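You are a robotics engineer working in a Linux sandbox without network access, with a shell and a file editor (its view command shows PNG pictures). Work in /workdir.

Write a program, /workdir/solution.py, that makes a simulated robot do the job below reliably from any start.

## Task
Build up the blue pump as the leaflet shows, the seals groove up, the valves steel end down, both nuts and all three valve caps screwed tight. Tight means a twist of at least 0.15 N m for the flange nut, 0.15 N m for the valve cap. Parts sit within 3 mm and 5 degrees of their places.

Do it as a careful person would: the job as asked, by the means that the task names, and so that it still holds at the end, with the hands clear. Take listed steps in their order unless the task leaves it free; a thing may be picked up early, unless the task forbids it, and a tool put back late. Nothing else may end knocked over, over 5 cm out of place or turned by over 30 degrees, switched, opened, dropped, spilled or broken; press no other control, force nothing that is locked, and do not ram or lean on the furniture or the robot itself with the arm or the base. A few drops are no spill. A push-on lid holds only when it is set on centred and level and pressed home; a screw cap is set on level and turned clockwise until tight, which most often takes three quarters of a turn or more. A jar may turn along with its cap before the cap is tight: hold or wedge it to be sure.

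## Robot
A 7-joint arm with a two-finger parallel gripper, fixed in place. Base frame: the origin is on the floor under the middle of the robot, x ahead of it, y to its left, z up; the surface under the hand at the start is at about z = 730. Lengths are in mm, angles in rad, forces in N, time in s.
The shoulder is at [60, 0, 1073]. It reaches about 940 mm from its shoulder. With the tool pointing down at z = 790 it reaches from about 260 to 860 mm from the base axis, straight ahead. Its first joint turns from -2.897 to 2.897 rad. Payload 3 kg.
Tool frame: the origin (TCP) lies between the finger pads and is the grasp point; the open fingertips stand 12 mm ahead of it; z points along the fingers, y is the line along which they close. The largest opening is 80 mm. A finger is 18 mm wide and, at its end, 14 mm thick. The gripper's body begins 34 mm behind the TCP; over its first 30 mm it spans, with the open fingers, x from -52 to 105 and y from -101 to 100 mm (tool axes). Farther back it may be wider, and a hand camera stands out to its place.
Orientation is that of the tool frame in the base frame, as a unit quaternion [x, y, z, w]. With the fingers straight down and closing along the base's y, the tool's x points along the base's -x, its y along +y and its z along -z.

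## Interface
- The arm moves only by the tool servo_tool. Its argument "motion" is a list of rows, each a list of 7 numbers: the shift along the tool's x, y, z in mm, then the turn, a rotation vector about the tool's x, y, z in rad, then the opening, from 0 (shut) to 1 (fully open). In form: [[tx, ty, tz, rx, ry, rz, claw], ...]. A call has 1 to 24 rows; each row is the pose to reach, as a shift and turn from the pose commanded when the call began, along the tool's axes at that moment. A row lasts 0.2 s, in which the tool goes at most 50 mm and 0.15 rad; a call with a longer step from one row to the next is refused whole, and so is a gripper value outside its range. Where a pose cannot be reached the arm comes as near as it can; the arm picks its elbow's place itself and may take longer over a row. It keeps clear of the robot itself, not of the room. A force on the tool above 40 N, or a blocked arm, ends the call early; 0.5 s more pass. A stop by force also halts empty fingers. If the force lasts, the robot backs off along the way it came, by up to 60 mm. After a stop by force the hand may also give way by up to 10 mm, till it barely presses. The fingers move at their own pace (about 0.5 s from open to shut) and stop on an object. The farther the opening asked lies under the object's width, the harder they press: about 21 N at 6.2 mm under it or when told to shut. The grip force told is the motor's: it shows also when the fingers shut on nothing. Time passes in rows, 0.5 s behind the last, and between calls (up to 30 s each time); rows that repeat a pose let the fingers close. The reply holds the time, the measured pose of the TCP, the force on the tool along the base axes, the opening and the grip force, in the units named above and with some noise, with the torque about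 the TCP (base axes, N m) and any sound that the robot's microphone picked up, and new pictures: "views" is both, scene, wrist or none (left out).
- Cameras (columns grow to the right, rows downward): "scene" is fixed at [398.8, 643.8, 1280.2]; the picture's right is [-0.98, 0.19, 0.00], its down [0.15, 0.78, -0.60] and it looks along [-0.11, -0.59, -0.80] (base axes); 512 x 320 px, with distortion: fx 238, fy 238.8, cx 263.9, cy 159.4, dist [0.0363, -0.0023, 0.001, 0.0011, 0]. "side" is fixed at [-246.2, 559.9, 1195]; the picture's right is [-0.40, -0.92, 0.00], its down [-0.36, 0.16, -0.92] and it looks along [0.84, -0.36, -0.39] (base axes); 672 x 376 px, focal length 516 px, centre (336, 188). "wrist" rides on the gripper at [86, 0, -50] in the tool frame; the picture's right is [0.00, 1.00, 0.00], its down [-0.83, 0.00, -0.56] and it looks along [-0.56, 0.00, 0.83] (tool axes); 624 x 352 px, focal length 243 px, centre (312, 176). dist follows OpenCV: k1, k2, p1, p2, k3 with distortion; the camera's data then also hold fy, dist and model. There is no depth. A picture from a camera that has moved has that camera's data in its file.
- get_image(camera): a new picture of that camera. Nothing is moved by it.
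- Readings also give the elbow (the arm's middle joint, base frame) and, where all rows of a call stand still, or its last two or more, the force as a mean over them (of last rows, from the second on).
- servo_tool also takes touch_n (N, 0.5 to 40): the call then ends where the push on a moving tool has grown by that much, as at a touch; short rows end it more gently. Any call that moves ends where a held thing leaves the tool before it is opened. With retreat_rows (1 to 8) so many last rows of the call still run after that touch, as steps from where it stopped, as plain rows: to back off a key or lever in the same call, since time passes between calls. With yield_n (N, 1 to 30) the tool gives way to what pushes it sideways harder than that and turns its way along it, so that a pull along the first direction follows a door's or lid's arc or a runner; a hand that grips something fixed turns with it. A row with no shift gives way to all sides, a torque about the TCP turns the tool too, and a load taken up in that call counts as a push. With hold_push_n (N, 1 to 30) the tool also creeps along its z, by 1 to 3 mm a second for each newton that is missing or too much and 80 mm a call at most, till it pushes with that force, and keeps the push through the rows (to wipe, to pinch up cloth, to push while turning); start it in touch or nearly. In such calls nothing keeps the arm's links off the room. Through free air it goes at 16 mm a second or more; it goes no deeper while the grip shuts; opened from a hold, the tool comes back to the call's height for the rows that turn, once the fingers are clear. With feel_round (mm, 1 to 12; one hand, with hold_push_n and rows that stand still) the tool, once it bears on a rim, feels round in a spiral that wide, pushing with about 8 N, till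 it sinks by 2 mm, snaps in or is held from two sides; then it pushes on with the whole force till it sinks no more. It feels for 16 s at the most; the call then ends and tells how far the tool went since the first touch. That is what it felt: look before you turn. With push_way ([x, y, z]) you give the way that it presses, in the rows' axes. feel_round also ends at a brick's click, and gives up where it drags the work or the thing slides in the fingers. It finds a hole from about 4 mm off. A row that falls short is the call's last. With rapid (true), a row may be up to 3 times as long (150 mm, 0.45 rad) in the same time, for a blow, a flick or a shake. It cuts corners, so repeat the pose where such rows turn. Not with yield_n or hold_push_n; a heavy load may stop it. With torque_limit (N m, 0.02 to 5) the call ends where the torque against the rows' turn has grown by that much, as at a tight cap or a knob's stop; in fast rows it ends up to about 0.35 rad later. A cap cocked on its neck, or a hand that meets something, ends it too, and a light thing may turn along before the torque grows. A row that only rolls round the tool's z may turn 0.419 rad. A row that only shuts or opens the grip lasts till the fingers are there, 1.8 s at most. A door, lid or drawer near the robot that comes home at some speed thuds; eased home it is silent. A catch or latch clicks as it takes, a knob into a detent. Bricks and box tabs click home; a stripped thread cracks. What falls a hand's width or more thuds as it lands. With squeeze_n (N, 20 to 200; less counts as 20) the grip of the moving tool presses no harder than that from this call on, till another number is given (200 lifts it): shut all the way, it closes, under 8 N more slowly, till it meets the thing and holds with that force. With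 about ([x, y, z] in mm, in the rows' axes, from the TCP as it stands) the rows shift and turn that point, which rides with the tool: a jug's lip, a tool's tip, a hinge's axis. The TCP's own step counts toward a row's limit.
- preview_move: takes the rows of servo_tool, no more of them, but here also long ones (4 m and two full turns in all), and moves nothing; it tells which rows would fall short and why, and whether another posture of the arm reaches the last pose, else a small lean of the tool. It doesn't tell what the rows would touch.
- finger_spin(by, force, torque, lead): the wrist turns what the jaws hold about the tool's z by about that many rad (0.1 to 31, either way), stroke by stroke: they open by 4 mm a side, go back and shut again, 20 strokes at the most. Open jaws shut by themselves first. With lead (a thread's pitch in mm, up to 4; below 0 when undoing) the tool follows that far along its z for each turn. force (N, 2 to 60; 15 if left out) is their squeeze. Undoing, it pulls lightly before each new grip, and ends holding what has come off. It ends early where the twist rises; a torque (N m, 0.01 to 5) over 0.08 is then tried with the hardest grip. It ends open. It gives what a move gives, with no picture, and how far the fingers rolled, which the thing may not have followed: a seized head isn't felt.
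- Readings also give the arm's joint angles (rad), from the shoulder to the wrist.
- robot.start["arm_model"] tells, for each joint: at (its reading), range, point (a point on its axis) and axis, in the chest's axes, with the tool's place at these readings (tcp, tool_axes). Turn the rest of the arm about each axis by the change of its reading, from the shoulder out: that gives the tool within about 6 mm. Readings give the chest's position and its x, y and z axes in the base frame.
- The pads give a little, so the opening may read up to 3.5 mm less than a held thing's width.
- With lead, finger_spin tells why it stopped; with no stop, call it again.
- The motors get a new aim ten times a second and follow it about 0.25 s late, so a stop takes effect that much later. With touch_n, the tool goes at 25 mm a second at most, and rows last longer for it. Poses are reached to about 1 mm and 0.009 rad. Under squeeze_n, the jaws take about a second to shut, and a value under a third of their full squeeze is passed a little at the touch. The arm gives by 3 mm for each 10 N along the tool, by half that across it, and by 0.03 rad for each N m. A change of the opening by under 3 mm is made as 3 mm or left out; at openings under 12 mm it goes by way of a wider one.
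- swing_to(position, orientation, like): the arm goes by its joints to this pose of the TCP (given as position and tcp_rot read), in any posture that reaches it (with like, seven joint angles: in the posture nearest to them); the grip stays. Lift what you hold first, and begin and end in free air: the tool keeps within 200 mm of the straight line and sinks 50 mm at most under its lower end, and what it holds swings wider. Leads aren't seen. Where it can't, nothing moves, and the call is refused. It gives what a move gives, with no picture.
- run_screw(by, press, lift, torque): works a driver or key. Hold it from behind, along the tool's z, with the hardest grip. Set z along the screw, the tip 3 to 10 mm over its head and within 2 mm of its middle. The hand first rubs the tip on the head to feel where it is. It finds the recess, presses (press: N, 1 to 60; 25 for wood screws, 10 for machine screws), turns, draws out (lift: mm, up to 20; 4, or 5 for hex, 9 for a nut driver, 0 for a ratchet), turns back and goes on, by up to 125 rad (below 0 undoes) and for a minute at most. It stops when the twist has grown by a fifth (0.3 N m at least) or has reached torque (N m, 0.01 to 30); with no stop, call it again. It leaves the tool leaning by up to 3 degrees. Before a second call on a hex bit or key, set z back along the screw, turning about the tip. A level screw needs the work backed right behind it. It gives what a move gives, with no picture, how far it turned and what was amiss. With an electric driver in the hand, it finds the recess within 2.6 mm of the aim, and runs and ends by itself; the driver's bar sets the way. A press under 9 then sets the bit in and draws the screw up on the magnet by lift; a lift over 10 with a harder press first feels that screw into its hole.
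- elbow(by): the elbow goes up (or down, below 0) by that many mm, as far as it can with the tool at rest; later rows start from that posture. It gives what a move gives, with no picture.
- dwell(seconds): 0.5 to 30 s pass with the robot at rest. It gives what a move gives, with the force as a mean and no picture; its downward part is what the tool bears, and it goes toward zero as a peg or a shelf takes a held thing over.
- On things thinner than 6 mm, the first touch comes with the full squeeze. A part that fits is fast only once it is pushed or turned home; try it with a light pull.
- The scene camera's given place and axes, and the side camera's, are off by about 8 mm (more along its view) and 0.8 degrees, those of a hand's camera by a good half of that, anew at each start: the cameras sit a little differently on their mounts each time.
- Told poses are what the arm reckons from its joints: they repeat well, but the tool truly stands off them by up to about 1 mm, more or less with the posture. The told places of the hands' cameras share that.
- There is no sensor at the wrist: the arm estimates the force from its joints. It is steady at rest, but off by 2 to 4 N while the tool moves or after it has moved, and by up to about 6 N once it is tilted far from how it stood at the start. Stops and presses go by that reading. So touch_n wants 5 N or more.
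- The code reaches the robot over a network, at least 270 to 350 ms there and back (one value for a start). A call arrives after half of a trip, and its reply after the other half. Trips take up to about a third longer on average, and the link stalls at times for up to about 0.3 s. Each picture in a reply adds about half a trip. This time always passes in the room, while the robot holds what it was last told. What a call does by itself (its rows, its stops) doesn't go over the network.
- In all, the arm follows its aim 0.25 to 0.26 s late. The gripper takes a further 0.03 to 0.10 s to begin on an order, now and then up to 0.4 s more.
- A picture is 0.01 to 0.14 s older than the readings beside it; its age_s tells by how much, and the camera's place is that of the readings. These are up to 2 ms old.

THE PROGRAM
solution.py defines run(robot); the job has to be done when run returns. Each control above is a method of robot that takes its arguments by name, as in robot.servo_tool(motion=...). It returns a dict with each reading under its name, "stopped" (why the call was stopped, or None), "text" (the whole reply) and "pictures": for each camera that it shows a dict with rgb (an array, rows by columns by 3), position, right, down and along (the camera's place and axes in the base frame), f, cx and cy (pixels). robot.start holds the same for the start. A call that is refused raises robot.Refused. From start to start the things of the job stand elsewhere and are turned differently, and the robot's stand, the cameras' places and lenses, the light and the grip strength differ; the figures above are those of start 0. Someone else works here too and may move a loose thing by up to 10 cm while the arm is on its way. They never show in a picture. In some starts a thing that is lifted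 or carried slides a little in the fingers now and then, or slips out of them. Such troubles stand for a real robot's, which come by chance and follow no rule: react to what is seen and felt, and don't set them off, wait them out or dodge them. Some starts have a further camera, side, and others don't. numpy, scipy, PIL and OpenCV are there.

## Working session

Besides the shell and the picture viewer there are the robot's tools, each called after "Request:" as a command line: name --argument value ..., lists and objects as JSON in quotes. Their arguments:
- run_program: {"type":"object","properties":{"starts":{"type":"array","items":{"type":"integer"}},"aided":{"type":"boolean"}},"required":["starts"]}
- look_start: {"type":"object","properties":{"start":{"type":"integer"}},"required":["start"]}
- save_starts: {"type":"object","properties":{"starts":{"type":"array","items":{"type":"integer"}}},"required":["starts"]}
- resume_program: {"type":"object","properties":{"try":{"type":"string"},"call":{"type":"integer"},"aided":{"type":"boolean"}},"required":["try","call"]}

Start 0 reads:
time_s: 0.0
position: [301.0, 404.7, 1037.4]
tcp_rot: [-0.001, 1.0, -0.001, 0.0]
wrist_force: [0.0, 0.0, 0.0]
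moment: [0.0, 0.0, 0.0]
gripper_width: 79.9
grasp_force: 0.1
joint angles: [1.025, -0.187, 0.009, 2.374, 0.002, 0.956, 1.03]
elbow: [71.0, 19.0, 1398.9]
chest position: [-0.1, -0.1, 1072.7]
chest axes: [[1.0, 0.0, 0.0], [0.0, 1.0, 0.0], [0.0, 0.0, 1.0]]
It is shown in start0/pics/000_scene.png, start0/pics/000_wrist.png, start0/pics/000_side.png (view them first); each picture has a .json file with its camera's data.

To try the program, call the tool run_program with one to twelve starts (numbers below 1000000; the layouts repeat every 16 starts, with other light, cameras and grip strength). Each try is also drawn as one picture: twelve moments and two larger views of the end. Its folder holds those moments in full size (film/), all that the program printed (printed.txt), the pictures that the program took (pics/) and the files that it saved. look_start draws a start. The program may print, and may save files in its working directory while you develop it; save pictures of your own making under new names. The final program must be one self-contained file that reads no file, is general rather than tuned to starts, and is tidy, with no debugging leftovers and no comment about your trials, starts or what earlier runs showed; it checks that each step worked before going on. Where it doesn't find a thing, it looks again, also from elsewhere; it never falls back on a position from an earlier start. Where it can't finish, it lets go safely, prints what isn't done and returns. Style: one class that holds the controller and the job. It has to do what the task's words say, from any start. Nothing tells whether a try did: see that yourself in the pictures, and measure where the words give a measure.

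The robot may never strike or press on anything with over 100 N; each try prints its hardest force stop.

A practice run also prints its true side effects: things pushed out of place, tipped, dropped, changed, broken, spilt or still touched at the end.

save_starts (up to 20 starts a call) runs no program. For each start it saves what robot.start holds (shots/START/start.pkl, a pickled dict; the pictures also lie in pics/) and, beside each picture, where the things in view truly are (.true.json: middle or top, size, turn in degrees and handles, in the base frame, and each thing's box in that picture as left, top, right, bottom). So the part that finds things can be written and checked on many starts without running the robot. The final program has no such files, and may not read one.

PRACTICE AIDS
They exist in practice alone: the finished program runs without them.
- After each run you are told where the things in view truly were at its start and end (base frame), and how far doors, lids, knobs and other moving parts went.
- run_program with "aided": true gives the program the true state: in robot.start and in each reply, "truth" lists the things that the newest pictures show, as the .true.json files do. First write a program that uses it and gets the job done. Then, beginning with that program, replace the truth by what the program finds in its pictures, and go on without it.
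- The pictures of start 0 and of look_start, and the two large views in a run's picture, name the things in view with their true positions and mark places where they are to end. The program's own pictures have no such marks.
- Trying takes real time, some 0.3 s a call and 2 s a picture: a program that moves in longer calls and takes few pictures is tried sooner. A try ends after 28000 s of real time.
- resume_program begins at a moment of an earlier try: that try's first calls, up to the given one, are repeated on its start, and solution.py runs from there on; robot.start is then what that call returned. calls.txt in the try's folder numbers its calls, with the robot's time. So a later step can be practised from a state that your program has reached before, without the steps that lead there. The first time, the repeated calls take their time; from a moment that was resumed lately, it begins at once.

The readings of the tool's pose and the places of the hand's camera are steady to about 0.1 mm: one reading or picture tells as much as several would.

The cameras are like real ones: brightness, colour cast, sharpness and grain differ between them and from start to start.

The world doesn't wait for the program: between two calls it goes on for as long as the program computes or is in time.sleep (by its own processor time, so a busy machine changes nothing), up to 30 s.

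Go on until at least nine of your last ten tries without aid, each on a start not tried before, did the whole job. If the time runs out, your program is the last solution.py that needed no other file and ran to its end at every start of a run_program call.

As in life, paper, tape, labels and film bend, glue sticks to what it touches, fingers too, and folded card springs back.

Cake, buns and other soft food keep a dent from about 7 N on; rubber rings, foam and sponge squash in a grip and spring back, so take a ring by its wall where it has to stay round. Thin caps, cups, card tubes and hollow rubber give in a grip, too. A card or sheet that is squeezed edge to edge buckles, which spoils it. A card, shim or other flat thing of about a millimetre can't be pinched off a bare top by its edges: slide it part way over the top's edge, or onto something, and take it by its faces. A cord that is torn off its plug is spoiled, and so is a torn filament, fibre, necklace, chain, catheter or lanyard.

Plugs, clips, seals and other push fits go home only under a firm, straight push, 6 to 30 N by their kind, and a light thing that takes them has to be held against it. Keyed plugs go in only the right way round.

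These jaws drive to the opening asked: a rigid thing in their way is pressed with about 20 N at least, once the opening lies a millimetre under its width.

```bash
cd /workdir; ls -laR . | head -60; cat start0/pics/*.json; nproc; free -g; python3 -V; python3 -c "import cv2, scipy, numpy; print(cv2.__version__, scipy.__version__, numpy.__version__)"
```

```text
.:
total 16
drwxr-xr-x  4 agent agent 4096 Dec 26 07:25 .
drwxr-xr-x 22 root  root  4096 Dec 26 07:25 ..
drwxr-xr-x  2 agent agent 4096 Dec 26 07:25 pics
drwxr-xr-x  3 agent agent 4096 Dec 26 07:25 start0

./pics:
total 8
drwxr-xr-x 2 agent agent 4096 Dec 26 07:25 .
drwxr-xr-x 4 agent agent 4096 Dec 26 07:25 ..

./start0:
total 12
drwxr-xr-x 3 agent agent 4096 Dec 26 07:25 .
drwxr-xr-x 4 agent agent 4096 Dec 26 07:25 ..
drwxr-xr-x 2 agent agent 4096 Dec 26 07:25 pics

./start0/pics:
total 1056
drwxr-xr-x 2 agent agent   4096 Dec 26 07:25 .
drwxr-xr-x 3 agent agent   4096 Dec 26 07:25 ..
-rw-r--r-- 1 agent agent    272 Jan  1  1970 000_scene.json
-rw-r--r-- 1 agent agent 280547 Jan  1  1970 000_scene.png
-rw-r--r-- 1 agent agent    197 Jan  1  1970 000_side.json
-rw-r--r-- 1 agent agent 400928 Jan  1  1970 000_side.png
-rw-r--r-- 1 agent agent    193 Jan  1  1970 000_wrist.json
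-rw-r--r-- 1 agent agent 373649 Jan  1  1970 000_wrist.png
{"position": [398.8, 643.8, 1280.2], "right": [-0.9826, 0.1855, 0.0], "down": [0.1481, 0.7845, -0.6022], "along": [-0.1117, -0.5918, -0.7983], "f": 238.0, "cx": 263.9, "cy": 159.4, "fy": 238.8, "dist": [0.0363, -0.0023, 0.001, 0.0011, 0], "model": "radial", "age_s": 0.07}{"position": [-246.2, 559.9, 1195.0], "right": [-0.3963, -0.9181, 0.0], "down": [-0.3624, 0.1565, -0.9188], "along": [0.8435, -0.3641, -0.3948], "f": 516.5, "cx": 336.0, "cy": 188.0, "age_s": 0.09}{"position": [214.6, 404.3, 1085.7], "right": [-0.0022, 1.0, -0.001], "down": [0.8269, 0.0023, 0.5624], "along": [0.5624, 0.0004, -0.8269], "f": 243.4, "cx": 312.0, "cy": 176.0, "age_s": 0.044}2
               total        used        free      shared  buff/cache   available
Mem:               3           0           3           0           0           3
Swap:              0           0           0
Python 3.13.15
4.12.0 1.16.1 2.3.5
```

View /workdir/start0/pics/000_scene.png

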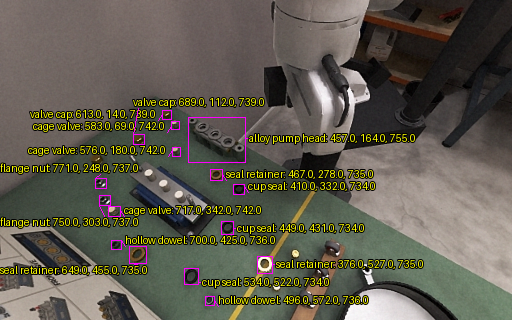

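View /workdir/start0/pics/000_wrist.png

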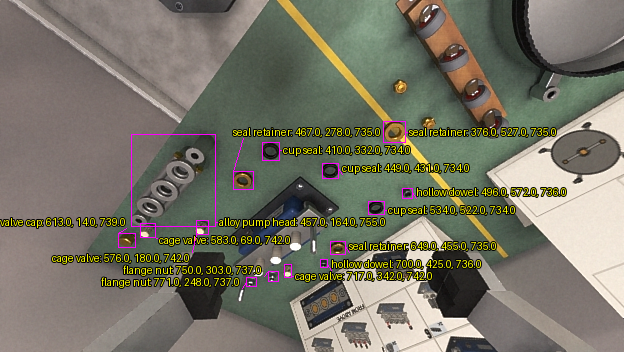

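View /workdir/start0/pics/000_side.png

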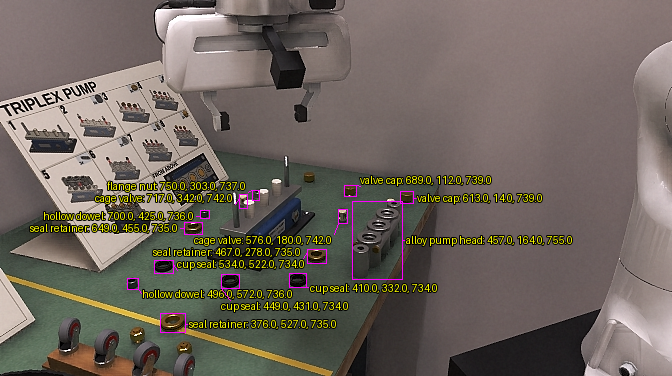

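Request:
save_starts --starts '[0,1,2,3,4,5,6,7,8,9,10,11,12,13,14,15]'

```text
shots/0: start.pkl, pics/000_scene.true.json, pics/000_wrist.true.json, pics/000_side.true.json
shots/1: start.pkl, pics/000_scene.true.json, pics/000_wrist.true.json, pics/000_side.true.json
shots/2: start.pkl, pics/000_scene.true.json, pics/000_wrist.true.json, pics/000_side.true.json
shots/3: start.pkl, pics/000_scene.true.json, pics/000_wrist.true.json, pics/000_side.true.json
shots/4: start.pkl, pics/000_scene.true.json, pics/000_wrist.true.json, pics/000_side.true.json
shots/5: start.pkl, pics/000_scene.true.json, pics/000_wrist.true.json, pics/000_side.true.json
shots/6: start.pkl, pics/000_scene.true.json, pics/000_wrist.true.json, pics/000_side.true.json
shots/7: start.pkl, pics/000_scene.true.json, pics/000_wrist.true.json, pics/000_side.true.json
shots/8: start.pkl, pics/000_scene.true.json, pics/000_wrist.true.json, pics/000_side.true.json
shots/9: start.pkl, pics/000_scene.true.json, pics/000_wrist.true.json, pics/000_side.true.json
shots/10: start.pkl, pics/000_scene.true.json, pics/000_wrist.true.json, pics/000_side.true.json
shots/11: start.pkl, pics/000_scene.true.json, pics/000_wrist.true.json, pics/000_side.true.json
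shots/12: start.pkl, pics/000_scene.true.json, pics/000_wrist.true.json, pics/000_side.true.json
shots/13: start.pkl, pics/000_scene.true.json, pics/000_wrist.true.json, pics/000_side.true.json
shots/14: start.pkl, pics/000_scene.true.json, pics/000_wrist.true.json, pics/000_side.true.json
shots/15: start.pkl, pics/000_scene.true.json, pics/000_wrist.true.json, pics/000_side.true.json
```

```bash
cd /workdir; ls shots/0 shots/0/pics; cat shots/0/pics/000_scene.true.json; echo; cat shots/0/pics/000_wrist.true.json; echo;  python3 -c "
import pickle
d=pickle.load(open('shots/0/start.pkl','rb'))
for k,v in d.items():
    if k=='pictures':
        for c,p in v.items(): print(c,{a:(b if a!='rgb' else b.shape) for a,b in p.items()})
    else: print(k,v)
"
```

```text
shots/0:
pics
start.pkl

shots/0/pics:
000_scene.json
000_scene.png
000_scene.true.json
000_side.json
000_side.png
000_side.true.json
000_wrist.json
000_wrist.png
000_wrist.true.json
{"time_s": 0.0, "things": [{"name": "alloy pump head", "centre": [457.0, 164.0, 755.0], "size": [210.0, 48.0, 49.0], "yaw": -46.0, "tilt": 0, "foot_top_z": [730.0, 779.0], "box": [188, 117, 245, 162]}, {"name": "hollow dowel", "centre": [700.0, 425.0, 736.0], "size": [15.0, 15.0, 12.0], "yaw": 68.0, "tilt": 0, "foot_top_z": [730.0, 742.0], "box": [111, 240, 121, 249]}, {"name": "hollow dowel", "centre": [496.0, 572.0, 736.0], "size": [15.0, 15.0, 12.0], "yaw": 25.0, "tilt": 0, "foot_top_z": [730.0, 742.0], "box": [205, 296, 214, 305]}, {"name": "seal retainer", "centre": [376.0, 527.0, 735.0], "size": [32.0, 32.0, 10.0], "yaw": 139.0, "tilt": 0, "foot_top_z": [730.0, 740.0], "box": [257, 256, 272, 273]}, {"name": "cup seal", "centre": [410.0, 332.0, 734.0], "size": [28.0, 28.0, 8.0], "yaw": 84.0, "tilt": 0, "foot_top_z": [730.0, 738.0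], "box": [233, 184, 244, 194]}, {"name": "cage valve", "centre": [583.0, 69.0, 742.0], "size": [16.0, 16.0, 24.0], "yaw": 85.0, "tilt": 0, "foot_top_z": [730.0, 754.0], "box": [171, 121, 179, 129]}, {"name": "seal retainer", "centre": [649.0, 455.0, 735.0], "size": [32.0, 32.0, 10.0], "yaw": -154.0, "tilt": 0, "foot_top_z": [730.0, 740.0], "box": [129, 246, 146, 263]}, {"name": "cup seal", "centre": [449.0, 431.0, 734.0], "size": [28.0, 28.0, 8.0], "yaw": -127.0, "tilt": 0, "foot_top_z": [730.0, 738.0], "box": [221, 221, 233, 234]}, {"name": "cage valve", "centre": [576.0, 180.0, 742.0], "size": [16.0, 16.0, 24.0], "yaw": -40.0, "tilt": 0, "foot_top_z": [730.0, 754.0], "box": [172, 147, 180, 156]}, {"name": "seal retainer", "centre": [467.0, 278.0, 735.0], "size": [32.0, 32.0, 10.0], "yaw": -30.0, "tilt": 0, "foot_top_z": [730.0, 740.0], "box": [210, 169, 222, 180]}, {"name": "cup seal", "centre": [534.0, 522.0, 734.0], "size": [28.0, 28.0, 8.0], "yaw": -101.0, "tilt": 0, "foot_top_z": [730.0, 738.0], "box": [184, 268, 198, 284]}, {"name": "cage valve", "centre": [717.0, 342.0, 742.0], "size": [16.0, 16.0, 24.0], "yaw": 15.0, "tilt": 0, "foot_top_z": [730.0, 754.0], "box": [108, 206, 120, 216]}, {"name": "flange nut", "centre": [750.0, 303.0, 737.0], "size": [24.0, 24.0, 14.0], "yaw": 44.0, "tilt": 0, "foot_top_z": [730.0, 744.0], "box": [99, 195, 110, 205]}, {"name": "flange nut", "centre": [771.0, 248.0, 737.0], "size": [24.0, 24.0, 14.0], "yaw": -51.0, "tilt": 0, "foot_top_z": [730.0, 744.0], "box": [95, 178, 106, 188]}, {"name": "valve cap", "centre": [613.0, 14.0, 739.0], "size": [28.0, 24.0, 19.0], "yaw": 90.0, "tilt": 0, "foot_top_z": [730.0, 749.0], "box": [162, 110, 171, 119]}, {"name": "valve cap", "centre": [689.0, 112.0, 739.0], "size": [28.0, 24.0, 19.0], "yaw":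 -22.0, "tilt": 0, "foot_top_z": [730.0, 749.0], "box": [133, 134, 144, 144]}]}
{"time_s": 0.0, "things": [{"name": "alloy pump head", "centre": [457.0, 164.0, 755.0], "size": [210.0, 48.0, 49.0], "yaw": -46.0, "tilt": 0, "foot_top_z": [730.0, 779.0], "box": [131, 134, 215, 226]}, {"name": "hollow dowel", "centre": [700.0, 425.0, 736.0], "size": [15.0, 15.0, 12.0], "yaw": 68.0, "tilt": 0, "foot_top_z": [730.0, 742.0], "box": [320, 259, 327, 267]}, {"name": "hollow dowel", "centre": [496.0, 572.0, 736.0], "size": [15.0, 15.0, 12.0], "yaw": 25.0, "tilt": 0, "foot_top_z": [730.0, 742.0], "box": [402, 188, 412, 198]}, {"name": "seal retainer", "centre": [376.0, 527.0, 735.0], "size": [32.0, 32.0, 10.0], "yaw": 139.0, "tilt": 0, "foot_top_z": [730.0, 740.0], "box": [383, 121, 405, 142]}, {"name": "cup seal", "centre": [410.0, 332.0, 734.0], "size": [28.0, 28.0, 8.0], "yaw": 84.0, "tilt": 0, "foot_top_z": [730.0, 738.0], "box": [262, 142, 279, 160]}, {"name": "cage valve", "centre": [583.0, 69.0, 742.0], "size": [16.0, 16.0, 24.0], "yaw": 85.0, "tilt": 0, "foot_top_z": [730.0, 754.0], "box": [140, 223, 155, 237]}, {"name": "seal retainer", "centre": [649.0, 455.0, 735.0], "size": [32.0, 32.0, 10.0], "yaw": -154.0, "tilt": 0, "foot_top_z": [730.0, 740.0], "box": [330, 241, 345, 254]}, {"name": "cup seal", "centre": [449.0, 431.0, 734.0], "size": [28.0, 28.0, 8.0], "yaw": -127.0, "tilt": 0, "foot_top_z": [730.0, 738.0], "box": [322, 163, 338, 178]}, {"name": "cage valve", "centre": [576.0, 180.0, 742.0], "size": [16.0, 16.0, 24.0], "yaw": -40.0, "tilt": 0, "foot_top_z": [730.0, 754.0], "box": [196, 220, 208, 234]}, {"name": "seal retainer", "centre": [467.0, 278.0, 735.0], "size": [32.0, 32.0, 10.0], "yaw": -30.0, "tilt": 0, "foot_top_z": [730.0, 740.0], "box": [233, 171, 253, 189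]}, {"name": "cup seal", "centre": [534.0, 522.0, 734.0], "size": [28.0, 28.0, 8.0], "yaw": -101.0, "tilt": 0, "foot_top_z": [730.0, 738.0], "box": [368, 201, 384, 214]}, {"name": "cage valve", "centre": [717.0, 342.0, 742.0], "size": [16.0, 16.0, 24.0], "yaw": 15.0, "tilt": 0, "foot_top_z": [730.0, 754.0], "box": [284, 264, 291, 277]}, {"name": "flange nut", "centre": [750.0, 303.0, 737.0], "size": [24.0, 24.0, 14.0], "yaw": 44.0, "tilt": 0, "foot_top_z": [730.0, 744.0], "box": [268, 271, 278, 281]}, {"name": "flange nut", "centre": [771.0, 248.0, 737.0], "size": [24.0, 24.0, 14.0], "yaw": -51.0, "tilt": 0, "foot_top_z": [730.0, 744.0], "box": [246, 277, 256, 286]}, {"name": "valve cap", "centre": [613.0, 14.0, 739.0], "size": [28.0, 24.0, 19.0], "yaw": 90.0, "tilt": 0, "foot_top_z": [730.0, 749.0], "box": [118, 233, 135, 247]}, {"name": "valve cap", "centre": [689.0, 112.0, 739.0], "size": [28.0, 24.0, 19.0], "yaw": -22.0, "tilt": 0, "foot_top_z": [730.0, 749.0]}]}
stopped None
text time_s: 0.0
position: [301.0, 404.7, 1037.4]
tcp_rot: [-0.001, 1.0, -0.001, 0.0]
wrist_force: [0.0, 0.0, 0.0]
moment: [0.0, 0.0, 0.0]
gripper_width: 79.9
grasp_force: 0.1
joint angles: [1.025, -0.187, 0.009, 2.374, 0.002, 0.956, 1.03]
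elbow: [71.0, 19.0, 1398.9]
chest position: [-0.1, -0.1, 1072.7]
chest axes: [[1.0, 0.0, 0.0], [0.0, 1.0, 0.0], [0.0, 0.0, 1.0]]
time_s 0.0
position [301.0, 404.7, 1037.4]
tcp_rot [-0.001, 1.0, -0.001, 0.0]
wrist_force [0.0, 0.0, 0.0]
moment [0.0, 0.0, 0.0]
gripper_width 79.9
grasp_force 0.1
joint angles [1.025, -0.187, 0.009, 2.374, 0.002, 0.956, 1.03]
elbow [71.0, 19.0, 1398.9]
chest position [-0.1, -0.1, 1072.7]
chest axes [[1.0, 0.0, 0.0], [0.0, 1.0, 0.0], [0.0, 0.0, 1.0]]
scene {'position': array([ 398.8,  643.8, 1280.2]), 'right': array([-0.9826,  0.1855,  0.    ]), 'down': array([ 0.1481,  0.7845, -0.6022]), 'along': array([-0.1117, -0.5918, -0.7983]), 'f': 238.0, 'cx': 263.9, 'cy': 159.4, 'fy': 238.8, 'dist': array([ 0.0363, -0.0023,  0.001 ,  0.0011,  0.    ]), 'model': 'radial', 'age_s': 0.07, 'rgb': (320, 512, 3)}
wrist {'position': array([ 214.6,  404.3, 1085.7]), 'right': array([-0.0022,  1.    , -0.001 ]), 'down': array([0.8269, 0.0023, 0.5624]), 'along': array([ 5.624e-01,  4.000e-04, -8.269e-01]), 'f': 243.4, 'cx': 312.0, 'cy': 176.0, 'age_s': 0.044, 'rgb': (352, 624, 3)}
side {'position': array([-246.2,  559.9, 1195. ]), 'right': array([-0.3963, -0.9181,  0.    ]), 'down': array([-0.3624,  0.1565, -0.9188]), 'along': array([ 0.8435, -0.3641, -0.3948]), 'f': 516.5, 'cx': 336.0, 'cy': 188.0, 'age_s': 0.09, 'rgb': (376, 672, 3)}
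arm_model {'at': [1.02486, -0.18762, 0.0082, 2.37382, 0.00175, 0.95679, 1.02992], 'range': [[-2.86234, 2.86234], [-1.72788, 1.72788], [-2.86234, 2.86234], [0.10472, 3.03687], [-2.86234, 2.86234], [-0.57596, 3.12414], [-3.64774, 2.07694]], 'point': [[60.0, 0.0, 0.0], [60.0, 0.0, 0.0], [29.4, -50.4, 310.5], [70.9, 19.3, 325.8], [256.1, 329.3, 171.5], [256.1, 329.3, 171.5], [301.2, 404.7, 64.4]], 'axis': [[0.0, 0.0, 1.0], [-0.8547, 0.5192, 0.0], [-0.0968, -0.1594, 0.9825], [-0.8589, 0.5122, -0.0015], [0.419, 0.7008, -0.5773], [-0.8583, 0.5131, -0.0001], [-0.0006, -0.0012, -1.0]], 'slides': [False, False, False, False, False, False, False], 'tcp': [301.1, 404.6, -35.6], 'tool_axes': [[-1.0, -0.0021, 0.0006], [-0.0021, 1.0, -0.0012], [-0.0006, -0.0012, -1.0]]}
```

```bash
cd /workdir; mkdir -p v; python3 -c "
from PIL import Image
import pickle
for cam in ['scene','wrist','side']:
    ims=[]
    for s in range(16):
        d=pickle.load(open(f'shots/{s}/start.pkl','rb'))
        if cam=='scene': print(s,d['position'],d['tcp_rot'],d['joint angles'],{c:(p['rgb'].shape,p['position'].tolist(),p['f']) for c,p in d['pictures'].items()})
        if cam in d['pictures']: ims.append(Image.fromarray(d['pictures'][cam]['rgb']))
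    w,h=ims[0].size
    for k in range(2):
        M=Image.new('RGB',(w*3,h*3))
        for i,im in enumerate(ims[k*8:k*8+8]): M.paste(im,((i%3)*w,(i//3)*h))
        M.save(f'v/{cam}{k}.png')
"
```

```text
0 [301.0, 404.7, 1037.4] [-0.001, 1.0, -0.001, 0.0] [1.025, -0.187, 0.009, 2.374, 0.002, 0.956, 1.03] {'scene': ((320, 512, 3), [398.8, 643.8, 1280.2], 238.0), 'wrist': ((352, 624, 3), [214.6, 404.3, 1085.7], 243.4), 'side': ((376, 672, 3), [-246.2, 559.9, 1195.0], 516.5)}
1 [461.5, -123.2, 1032.8] [0.0, 1.0, 0.0, 0.0] [-0.01, -0.353, -0.281, 2.536, -0.117, 0.949, -0.206] {'scene': ((320, 512, 3), [225.1, 494.2, 1437.3], 244.9), 'wrist': ((352, 624, 3), [376.3, -123.2, 1079.1], 243.4), 'side': ((376, 672, 3), [37.7, 595.3, 1258.5], 427.1)}
2 [399.3, -287.0, 1126.6] [0.001, 1.0, 0.001, 0.0] [0.155, -0.494, -0.744, 2.285, -0.344, 1.253, -0.412] {'scene': ((320, 512, 3), [221.6, -496.9, 1436.1], 195.3), 'wrist': ((352, 624, 3), [313.2, -286.5, 1175.0], 243.4), 'side': ((376, 672, 3), [810.0, 611.3, 1231.3], 516.5)}
3 [424.8, 90.0, 1043.3] [0.0, 1.0, 0.0, 0.0] [0.227, -0.501, 0.014, 2.646, 0.007, 0.995, 0.236] {'scene': ((320, 512, 3), [226.5, 499.1, 1437.9], 177.8), 'wrist': ((352, 624, 3), [339.0, 90.2, 1091.2], 243.4), 'side': ((376, 672, 3), [-271.3, 641.3, 1226.9], 458.6)}
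4 [129.1, 452.8, 1041.2] [0.0, 1.0, 0.0, 0.0] [1.346, -0.232, 0.072, 2.41, 0.019, 0.963, 1.403] {'scene': ((320, 512, 3), [398.5, 647.6, 1435.9], 232.1), 'wrist': ((352, 624, 3), [43.2, 452.9, 1089.8], 243.4), 'side': ((376, 672, 3), [-326.6, 706.5, 1260.7], 492.5)}
5 [311.8, -251.5, 1110.8] [0.0, 1.0, 0.0, 0.0] [-0.552, -0.648, -0.199, 2.564, -0.127, 1.216, -0.667] {'scene': ((320, 512, 3), [226.1, 494.1, 1442.4], 246.6), 'wrist': ((352, 624, 3), [225.8, -250.7, 1159.2], 243.4), 'side': ((376, 672, 3), [134.8, 538.7, 1216.4], 432.5)}
6 [469.9, -121.5, 1055.6] [0.001, 1.0, 0.0, 0.0] [-0.141, -0.347, -0.14, 2.48, -0.056, 1.007, -0.241] {'scene': ((320, 512, 3), [223.3, -497.1, 1438.1], 201.7), 'wrist': ((352, 624, 3), [383.6, -121.8, 1104.4], 243.4), 'side': ((376, 672, 3), [738.7, 317.0, 1263.7], 498.7)}
7 [498.4, -133.4, 1068.3] [0.001, 1.0, 0.001, 0.002] [0.079, -0.283, -0.354, 2.367, -0.11, 1.04, -0.208] {'scene': ((320, 512, 3), [227.2, 496.3, 1279.4], 202.2), 'wrist': ((352, 624, 3), [411.6, -133.8, 1116.7], 243.4), 'side': ((376, 672, 3), [153.4, 679.7, 1261.8], 496.0)}
8 [392.3, 121.0, 1086.1] [0.0, 1.0, 0.0, 0.0] [0.358, -0.625, -0.007, 2.623, -0.005, 1.143, 0.353] {'scene': ((320, 512, 3), [222.7, 644.6, 1437.5], 233.5), 'wrist': ((352, 624, 3), [305.9, 121.3, 1135.1], 243.4), 'side': ((376, 672, 3), [-400.8, 678.4, 1238.7], 443.0)}
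9 [393.4, 175.6, 1051.7] [0.003, 1.0, 0.001, -0.001] [0.445, -0.508, 0.037, 2.628, 0.024, 1.021, 0.471] {'scene': ((320, 512, 3), [49.6, 645.0, 1436.8], 201.0), 'wrist': ((352, 624, 3), [307.0, 176.2, 1100.5], 243.4), 'side': ((376, 672, 3), [-411.6, 667.1, 1179.5], 428.2)}
10 [381.8, -64.8, 1068.4] [0.0, 1.0, 0.0, 0.0] [-0.082, -0.709, -0.108, 2.723, -0.079, 1.126, -0.131] {'scene': ((320, 512, 3), [215.4, 640.9, 1285.2], 166.8), 'wrist': ((352, 624, 3), [295.4, -64.4, 1117.3], 243.4), 'side': ((376, 672, 3), [283.6, 670.9, 1177.7], 494.5)}
11 [484.5, -27.5, 1105.6] [0.0, 1.0, 0.0, 0.0] [-0.038, -0.398, -0.024, 2.396, -0.01, 1.145, -0.056] {'scene': ((320, 512, 3), [224.1, 496.4, 1437.1], 193.5), 'wrist': ((352, 624, 3), [398.8, -27.8, 1153.5], 243.4), 'side': ((376, 672, 3), [-351.9, 528.5, 1289.2], 446.7)}
12 [498.1, 197.2, 1098.7] [0.0, 1.0, 0.0, 0.0] [0.417, -0.222, 0.005, 2.244, 0.002, 1.119, 0.422] {'scene': ((320, 512, 3), [51.9, 643.4, 1440.6], 252.8), 'wrist': ((352, 624, 3), [412.1, 197.6, 1147.5], 243.4), 'side': ((376, 672, 3), [-256.7, 733.5, 1189.4], 475.7)}
13 [328.3, 338.1, 1096.3] [0.0, 1.0, 0.0, 0.0] [1.107, -0.377, -0.188, 2.395, -0.079, 1.121, 0.963] {'scene': ((320, 512, 3), [55.0, 644.1, 1279.0], 217.4), 'wrist': ((352, 624, 3), [242.2, 338.6, 1145.0], 243.4), 'side': ((376, 672, 3), [-496.0, 296.8, 1157.8], 506.1)}
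14 [211.9, 323.7, 1033.2] [0.0, 1.0, 0.001, 0.001] [1.129, -0.552, 0.003, 2.714, 0.002, 0.979, 1.131] {'scene': ((320, 512, 3), [400.7, 645.5, 1436.6], 212.2), 'wrist': ((352, 624, 3), [125.8, 323.4, 1081.7], 243.4), 'side': ((376, 672, 3), [-350.0, 544.8, 1193.2], 473.2)}
15 [401.3, 86.4, 1074.8] [0.0, 1.0, 0.0, 0.0] [0.246, -0.621, 0.003, 2.651, 0.002, 1.11, 0.248] {'scene': ((320, 512, 3), [222.3, 495.6, 1436.8], 200.5), 'wrist': ((352, 624, 3), [315.1, 87.0, 1123.3], 243.4), 'side': ((376, 672, 3), [-310.9, 668.5, 1096.3], 490.2)}
```

View /workdir/v/wrist0.png

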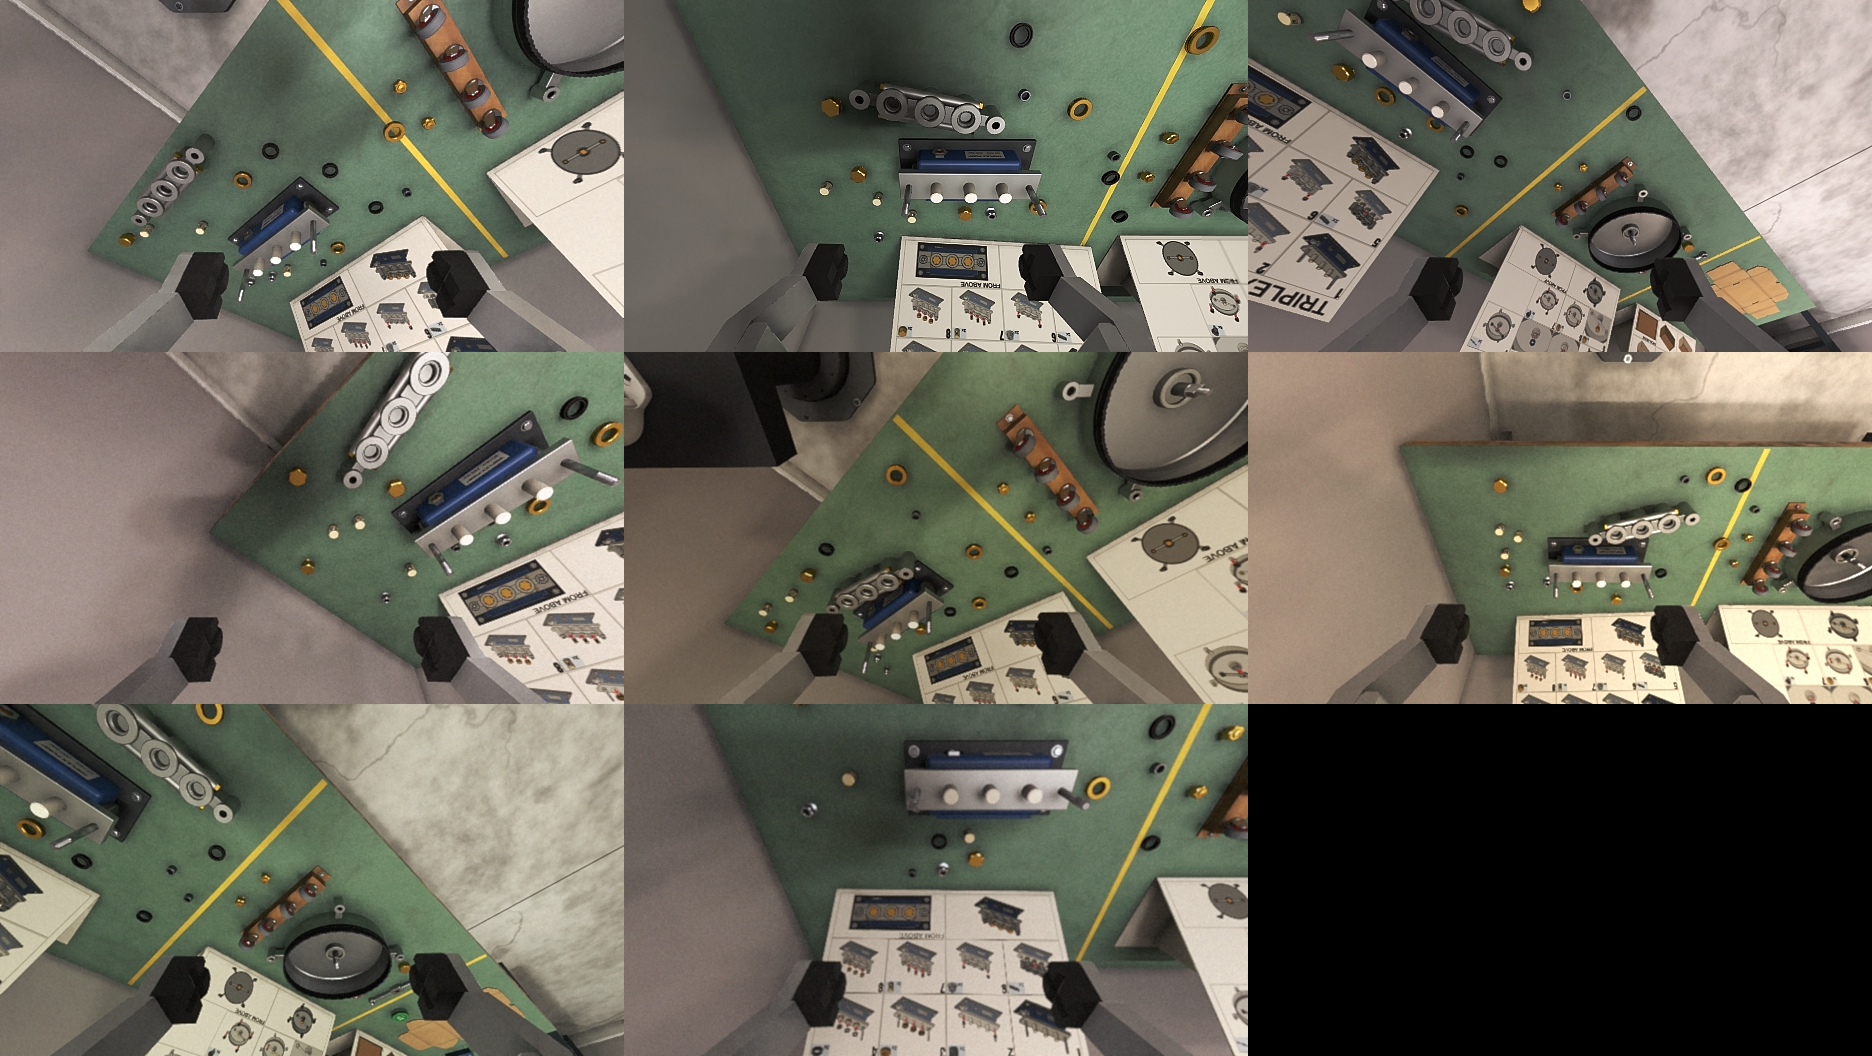

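View /workdir/v/side0.png

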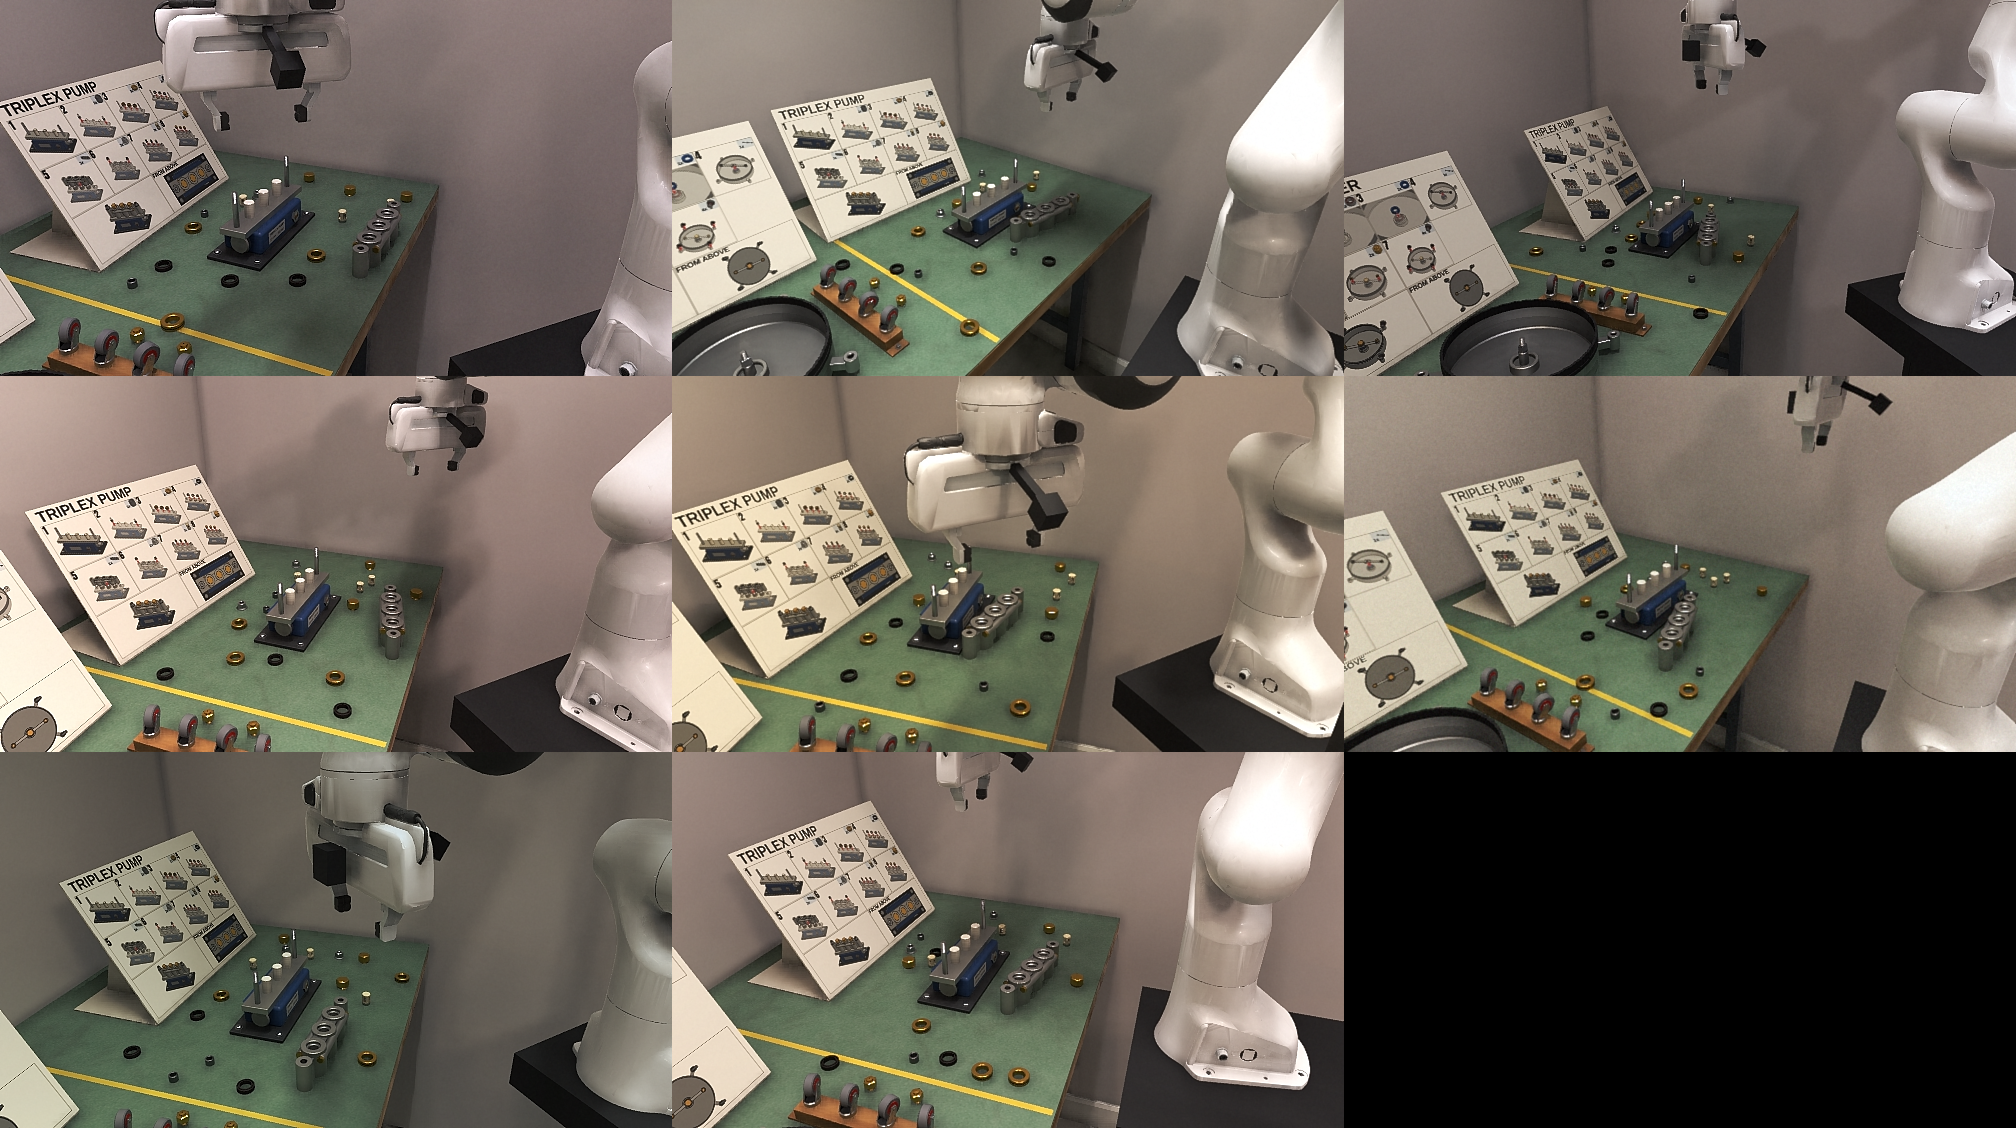

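```bash
cd /workdir; python3 -c "
import json,glob
for s in range(16):
    T={}
    for f in glob.glob(f'shots/{s}/pics/*.true.json'):
        d=json.load(open(f))
        for t in d['things']:
            T[(t['name'],tuple(t['centre']))]=t
    print('start',s,len(T), set(k for t in T.values() for k in t)-{'name','centre','size','yaw','tilt','foot_top_z','box'})
    names=sorted(set(k[0] for k in T))
    for n in names:
        print('   ',n,' '.join(f\"({t['centre'][0]:.0f},{t['centre'][1]:.0f},{t['centre'][2]:.0f} y{t['yaw']:.0f}\"+(f\" t{t['tilt']}\" if t.get('tilt') else '')+')' for k,t in T.items() if k[0]==n))
"
```

```text
start 0 16 set()
    alloy pump head (457,164,755 y-46)
    cage valve (583,69,742 y85) (576,180,742 y-40) (717,342,742 y15)
    cup seal (410,332,734 y84) (449,431,734 y-127) (534,522,734 y-101)
    flange nut (750,303,737 y44) (771,248,737 y-51)
    hollow dowel (700,425,736 y68) (496,572,736 y25)
    seal retainer (376,527,735 y139) (649,455,735 y-154) (467,278,735 y-30)
    valve cap (613,14,739 y90) (689,112,739 y-22)
start 1 16 set()
    alloy pump head (484,-130,755 y79)
    cage valve (637,-318,742 y-132) (662,-228,742 y-175) (706,-166,742 y-68)
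    cup seal (397,-13,734 y-1) (713,252,734 y155) (618,194,734 y13)
    flange nut (775,-242,737 y-50) (705,-10,737 y-148)
    hollow dowel (572,179,736 y87) (471,7,736 y-151)
    seal retainer (492,94,735 y-165) (400,221,735 y-44) (685,79,735 y40)
    valve cap (489,-274,739 y167) (609,-255,739 y-133)
start 2 16 set()
    alloy pump head (336,-422,755 y62)
    cage valve (239,-390,742 y-163) (233,-631,742 y-140) (326,-689,742 y-80)
    cup seal (475,-147,734 y62) (559,-478,734 y42) (582,-412,734 y-46)
    flange nut (517,-592,737 y-62) (142,-692,737 y78)
    hollow dowel (620,-505,736 y34) (441,-273,736 y-43)
    seal retainer (444,-600,735 y-122) (723,-527,735 y-122) (496,-523,735 y70)
    valve cap (305,-328,739 y5) (235,-717,739 y170)
start 3 16 set()
    alloy pump head (390,189,755 y149)
    cage valve (579,123,742 y-60) (560,166,742 y-34) (671,277,742 y-24)
    cup seal (218,385,734 y-40) (388,434,734 y52) (432,617,734 y57)
    flange nut (762,246,737 y129) (606,435,737 y-133)
    hollow dowel (621,352,736 y-18) (565,392,736 y-132)
    seal retainer (292,361,735 y112) (534,460,735 y120) (421,498,735 y-174)
    valve cap (479,65,739 y-70) (499,217,739 y-134)
start 4 16 set()
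    alloy pump head (396,318,755 y122)
    cage valve (487,69,742 y-158) (442,143,742 y-130) (633,290,742 y-38)
    cup seal (326,243,734 y125) (512,480,734 y-98) (388,601,734 y-88)
    flange nut (769,303,737 y-59) (705,285,737 y131)
    hollow dowel (252,416,736 y127) (330,658,736 y168)
    seal retainer (179,390,735 y-42) (480,544,735 y160) (333,521,735 y14)
    valve cap (386,194,739 y-123) (558,53,739 y10)
start 5 16 set()
    alloy pump head (490,-95,755 y-75)
    cage valve (516,-381,742 y-74) (582,-378,742 y-93) (533,-344,742 y151)
    cup seal (417,94,734 y138) (678,-88,734 y15) (649,-7,734 y-89)
    flange nut (682,-286,737 y-27) (697,-382,737 y79)
    hollow dowel (468,138,736 y-140) (404,-21,736 y-105)
    seal retainer (702,-211,735 y141) (397,34,735 y-119) (557,105,735 y-111)
    valve cap (416,-366,739 y51) (639,-386,739 y-73)
start 6 16 set()
    alloy pump head (430,-301,755 y-137)
    cage valve (288,-395,742 y-103) (297,-628,742 y-118) (431,-646,742 y-75)
    cup seal (579,-279,734 y130) (593,-513,734 y-82) (720,-455,734 y108)
    flange nut (235,-601,737 y-84) (331,-692,737 y110)
    hollow dowel (672,-353,736 y158) (611,-365,736 y168)
    seal retainer (380,-243,735 y56) (169,-440,735 y126) (532,-559,735 y-113)
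    valve cap (295,-477,739 y-98) (195,-553,739 y-134)
start 7 16 set()
    alloy pump head (366,-81,755 y-101)
    cage valve (339,-262,742 y15) (490,-262,742 y50) (579,-84,742 y38)
    cup seal (429,161,734 y-139) (594,-133,734 y-108) (597,229,734 y106)
    flange nut (539,-340,737 y16) (651,-126,737 y-61)
    hollow dowel (657,-182,736 y-29) (479,179,736 y80)
    seal retainer (368,172,735 y-3) (312,165,735 y145) (505,103,735 y130)
    valve cap (284,-113,739 y-77) (391,-308,739 y-57)
start 8 16 set()
    alloy pump head (316,345,755 y-66)
    cage valve (456,194,742 y-56) (411,253,742 y-133) (580,371,742 y137)
    cup seal (280,242,734 y20) (541,493,734 y-45) (413,540,734 y3)
    flange nut (579,441,737 y-172) (548,263,737 y-146)
    hollow dowel (473,531,736 y74) (379,600,736 y-83)
    seal retainer (296,558,735 y2) (177,463,735 y-155) (108,493,735 y-161)
    valve cap (419,162,739 y-64) (457,286,739 y-104)
start 9 16 set()
    alloy pump head (304,409,755 y-175)
    cage valve (521,496,742 y13) (507,441,742 y64) (415,643,742 y-107)
    cup seal (128,366,734 y111) (120,543,734 y-1) (224,685,734 y-109)
    flange nut (464,629,737 y132) (304,657,737 y124)
    hollow dowel (84,612,736 y-134) (80,512,736 y-94)
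    seal retainer (161,442,735 y177) (282,477,735 y-177) (358,655,735 y-93)
    valve cap (582,451,739 y-62) (426,472,739 y18)
start 10 16 set()
    alloy pump head (446,-134,755 y-95)
    cage valve (434,-311,742 y-93) (508,-319,742 y-30) (650,-309,742 y-75)
    cup seal (376,-9,734 y70) (665,-75,734 y161) (654,-19,734 y-177)
    flange nut (654,-197,737 y-175) (744,-459,737 y-17)
    hollow dowel (455,92,736 y12) (373,-117,736 y-102)
    seal retainer (374,-203,735 y-5) (627,-257,735 y148) (661,-135,735 y-41)
    valve cap (354,-398,739 y-8) (415,-425,739 y-95)
start 11 16 set()
    alloy pump head (335,267,755 y159)
    cage valve (518,182,742 y-27) (482,204,742 y-36) (705,367,742 y-95)
    cup seal (187,374,734 y149) (360,519,734 y-79) (584,406,734 y-133)
    flange nut (736,246,737 y140) (646,422,737 y94)
    hollow dowel (322,625,736 y-156) (535,475,736 y-163)
    seal retainer (193,491,735 y-11) (499,548,735 y-31) (285,467,735 y-2)
    valve cap (629,76,739 y-75) (562,148,739 y169)
start 12 16 set()
    alloy pump head (360,151,755 y-65)
    cage valve (486,72,742 y-56) (529,142,742 y-6) (662,300,742 y-29)
    cup seal (282,312,734 y-100) (366,551,734 y82) (513,381,734 y53)
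    flange nut (589,372,737 y178) (763,170,737 y101)
    hollow dowel (294,522,736 y141) (215,401,736 y-180)
    seal retainer (329,342,735 y34) (268,422,735 y169) (423,233,735 y141)
    valve cap (609,-4,739 y-133) (591,55,739 y-32)
start 13 16 set()
    alloy pump head (326,271,755 y-42)
    cage valve (502,150,742 y-15) (490,223,742 y-20) (551,233,742 y-4)
    cup seal (54,439,734 y-47) (288,623,734 y138) (412,578,734 y106)
    flange nut (538,99,737 y40) (598,369,737 y-28)
    hollow dowel (544,312,736 y15) (318,363,736 y-180)
    seal retainer (157,407,735 y-63) (319,675,735 y178) (258,471,735 y151)
    valve cap (347,149,739 y-122) (587,199,739 y43)
start 14 16 set()
    alloy pump head (445,205,755 y-45)
    cage valve (638,18,742 y-45) (702,145,742 y29) (677,217,742 y-44)
    cup seal (248,301,734 y125) (476,459,734 y159) (651,345,734 y-39)
    flange nut (776,186,737 y-93) (869,238,737 y32)
    hollow dowel (603,374,736 y62) (334,477,736 y-135)
    seal retainer (361,381,735 y-48) (348,216,735 y-31) (224,388,735 y-3)
    valve cap (425,118,739 y58) (643,189,739 y108)
start 15 16 set()
    alloy pump head (421,313,755 y130)
    cage valve (580,170,742 y-64) (605,202,742 y-13) (554,224,742 y36)
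    cup seal (326,445,734 y34) (308,334,734 y-60) (271,482,734 y-174)
    flange nut (472,564,737 y138) (727,223,737 y66)
    hollow dowel (514,299,736 y-142) (529,511,736 y84)
    seal retainer (393,664,735 y101) (581,460,735 y-118) (423,517,735 y-89)
    valve cap (419,205,739 y-23) (507,189,739 y-76)
```

Request:
look_start --start 7

```text
time_s: 0.0
position: [498.4, -133.4, 1068.3]
tcp_rot: [0.001, 1.0, 0.001, 0.002]
wrist_force: [0.0, 0.0, 0.0]
moment: [0.0, 0.0, 0.0]
gripper_width: 79.9
grasp_force: 0.0
joint angles: [0.079, -0.283, -0.354, 2.367, -0.11, 1.04, -0.208]
elbow: [49.0, -29.9, 1398.0]
chest position: [0.3, -0.0, 1073.0]
chest axes: [[1.0, 0.0, 0.0], [0.0, 1.0, 0.0], [0.0, 0.0, 1.0]]
pictures: runs/002_start7/pics/000_scene.png, runs/002_start7/pics/000_wrist.png, runs/002_start7/pics/000_side.png
```

View /workdir/runs/002_start7/pics/000_side.png

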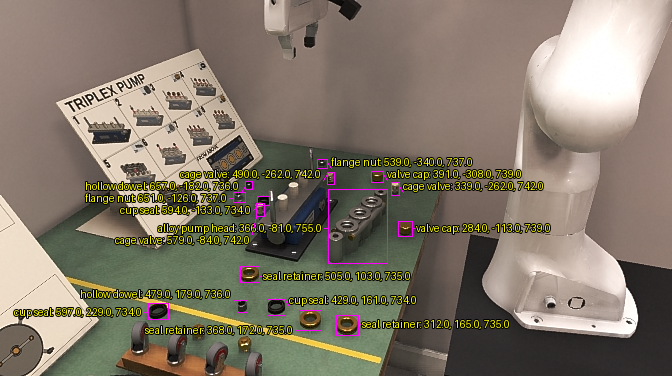

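View /workdir/runs/002_start7/pics/000_wrist.png

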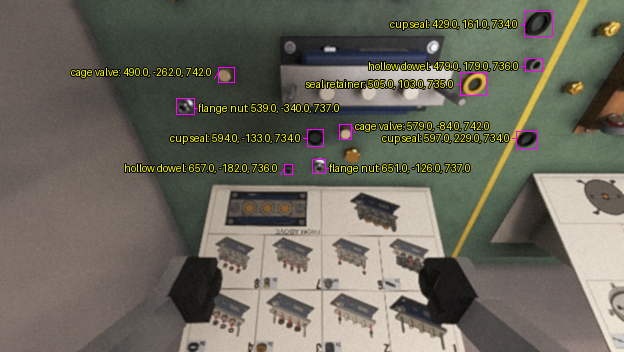

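```bash
cd /workdir; cat > geo.py <<'EOF'
import numpy as np, json, pickle
from PIL import Image
def load(png):
    d=json.load(open(png[:-4]+'.json'))
    for k in ('position','right','down','along'): d[k]=np.array(d[k],float)
    d['rgb']=np.array(Image.open(png).convert('RGB'))
    return d
def ray(p,u,v):
    r=p['right']*(u-p['cx'])/p['f']+p['down']*(v-p['cy'])/p.get('fy',p['f'])+p['along']
    return r/np.linalg.norm(r)
def hit(p,u,v,z):
    r=ray(p,u,v); return p['position']+r*(z-p['position'][2])/r[2]
def proj(p,X):
    X=np.asarray(X,float)-p['position']
    z=X@p['along']
    return np.stack([p['cx']+p['f']*(X@p['right'])/z,p['cy']+p.get('fy',p['f'])*(X@p['down'])/z],-1)
def tri(obs):
    A=np.zeros((3,3));b=np.zeros(3)
    for p,u,v in obs:
        r=ray(p,u,v);M=np.eye(3)-np.outer(r,r);A+=M;b+=M@p['position']
    return np.linalg.solve(A,b)
EOF
python3 -c "
from geo import *
w=load('shots/7/pics/000_wrist.png'); s=load('shots/7/pics/000_side.png')
print(hit(w,213,185,730),hit(w,428,186,730))
print(hit(s,157,247,730),hit(s,262,162,730))
for uv in [(328,93),(369,93),(410,93)]: print(hit(w,*uv,830))
print(tri([(w,369,93),(s,278,195)]))
print(tri([(w,328,93),(s,294,186)]))
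# leaflet top corners
for z in (900,950,1000,1050): print(hit(s,54,100,z),hit(s,198,49,z))
"
```

```text
[ 696.74171307 -328.77976078  730.        ] [699.94988323  96.22323744 730.        ]
[706.81724836  74.90746398 730.        ] [ 685.28395605 -315.34963367  730.        ]
[ 491.07582176 -114.99439145  830.        ]
[491.13087757 -67.54364469 830.        ]
[491.18595707 -20.0724764  830.        ]
[508.93880736 -57.69925534 801.6211864 ]
[ 505.01098007 -111.52928842  796.06967519]
[1106.68857742 -140.28770917  900.        ] [1073.6850739  -678.73576088  900.        ]
[974.94609851 -26.96713024 950.        ] [ 946.50360984 -491.00279227  950.        ]
[ 843.20361959   86.3534487  1000.        ] [ 819.32214579 -303.26982366 1000.        ]
[ 711.46114068  199.67402763 1050.        ] [ 692.14068173 -115.53685504 1050.        ]
```

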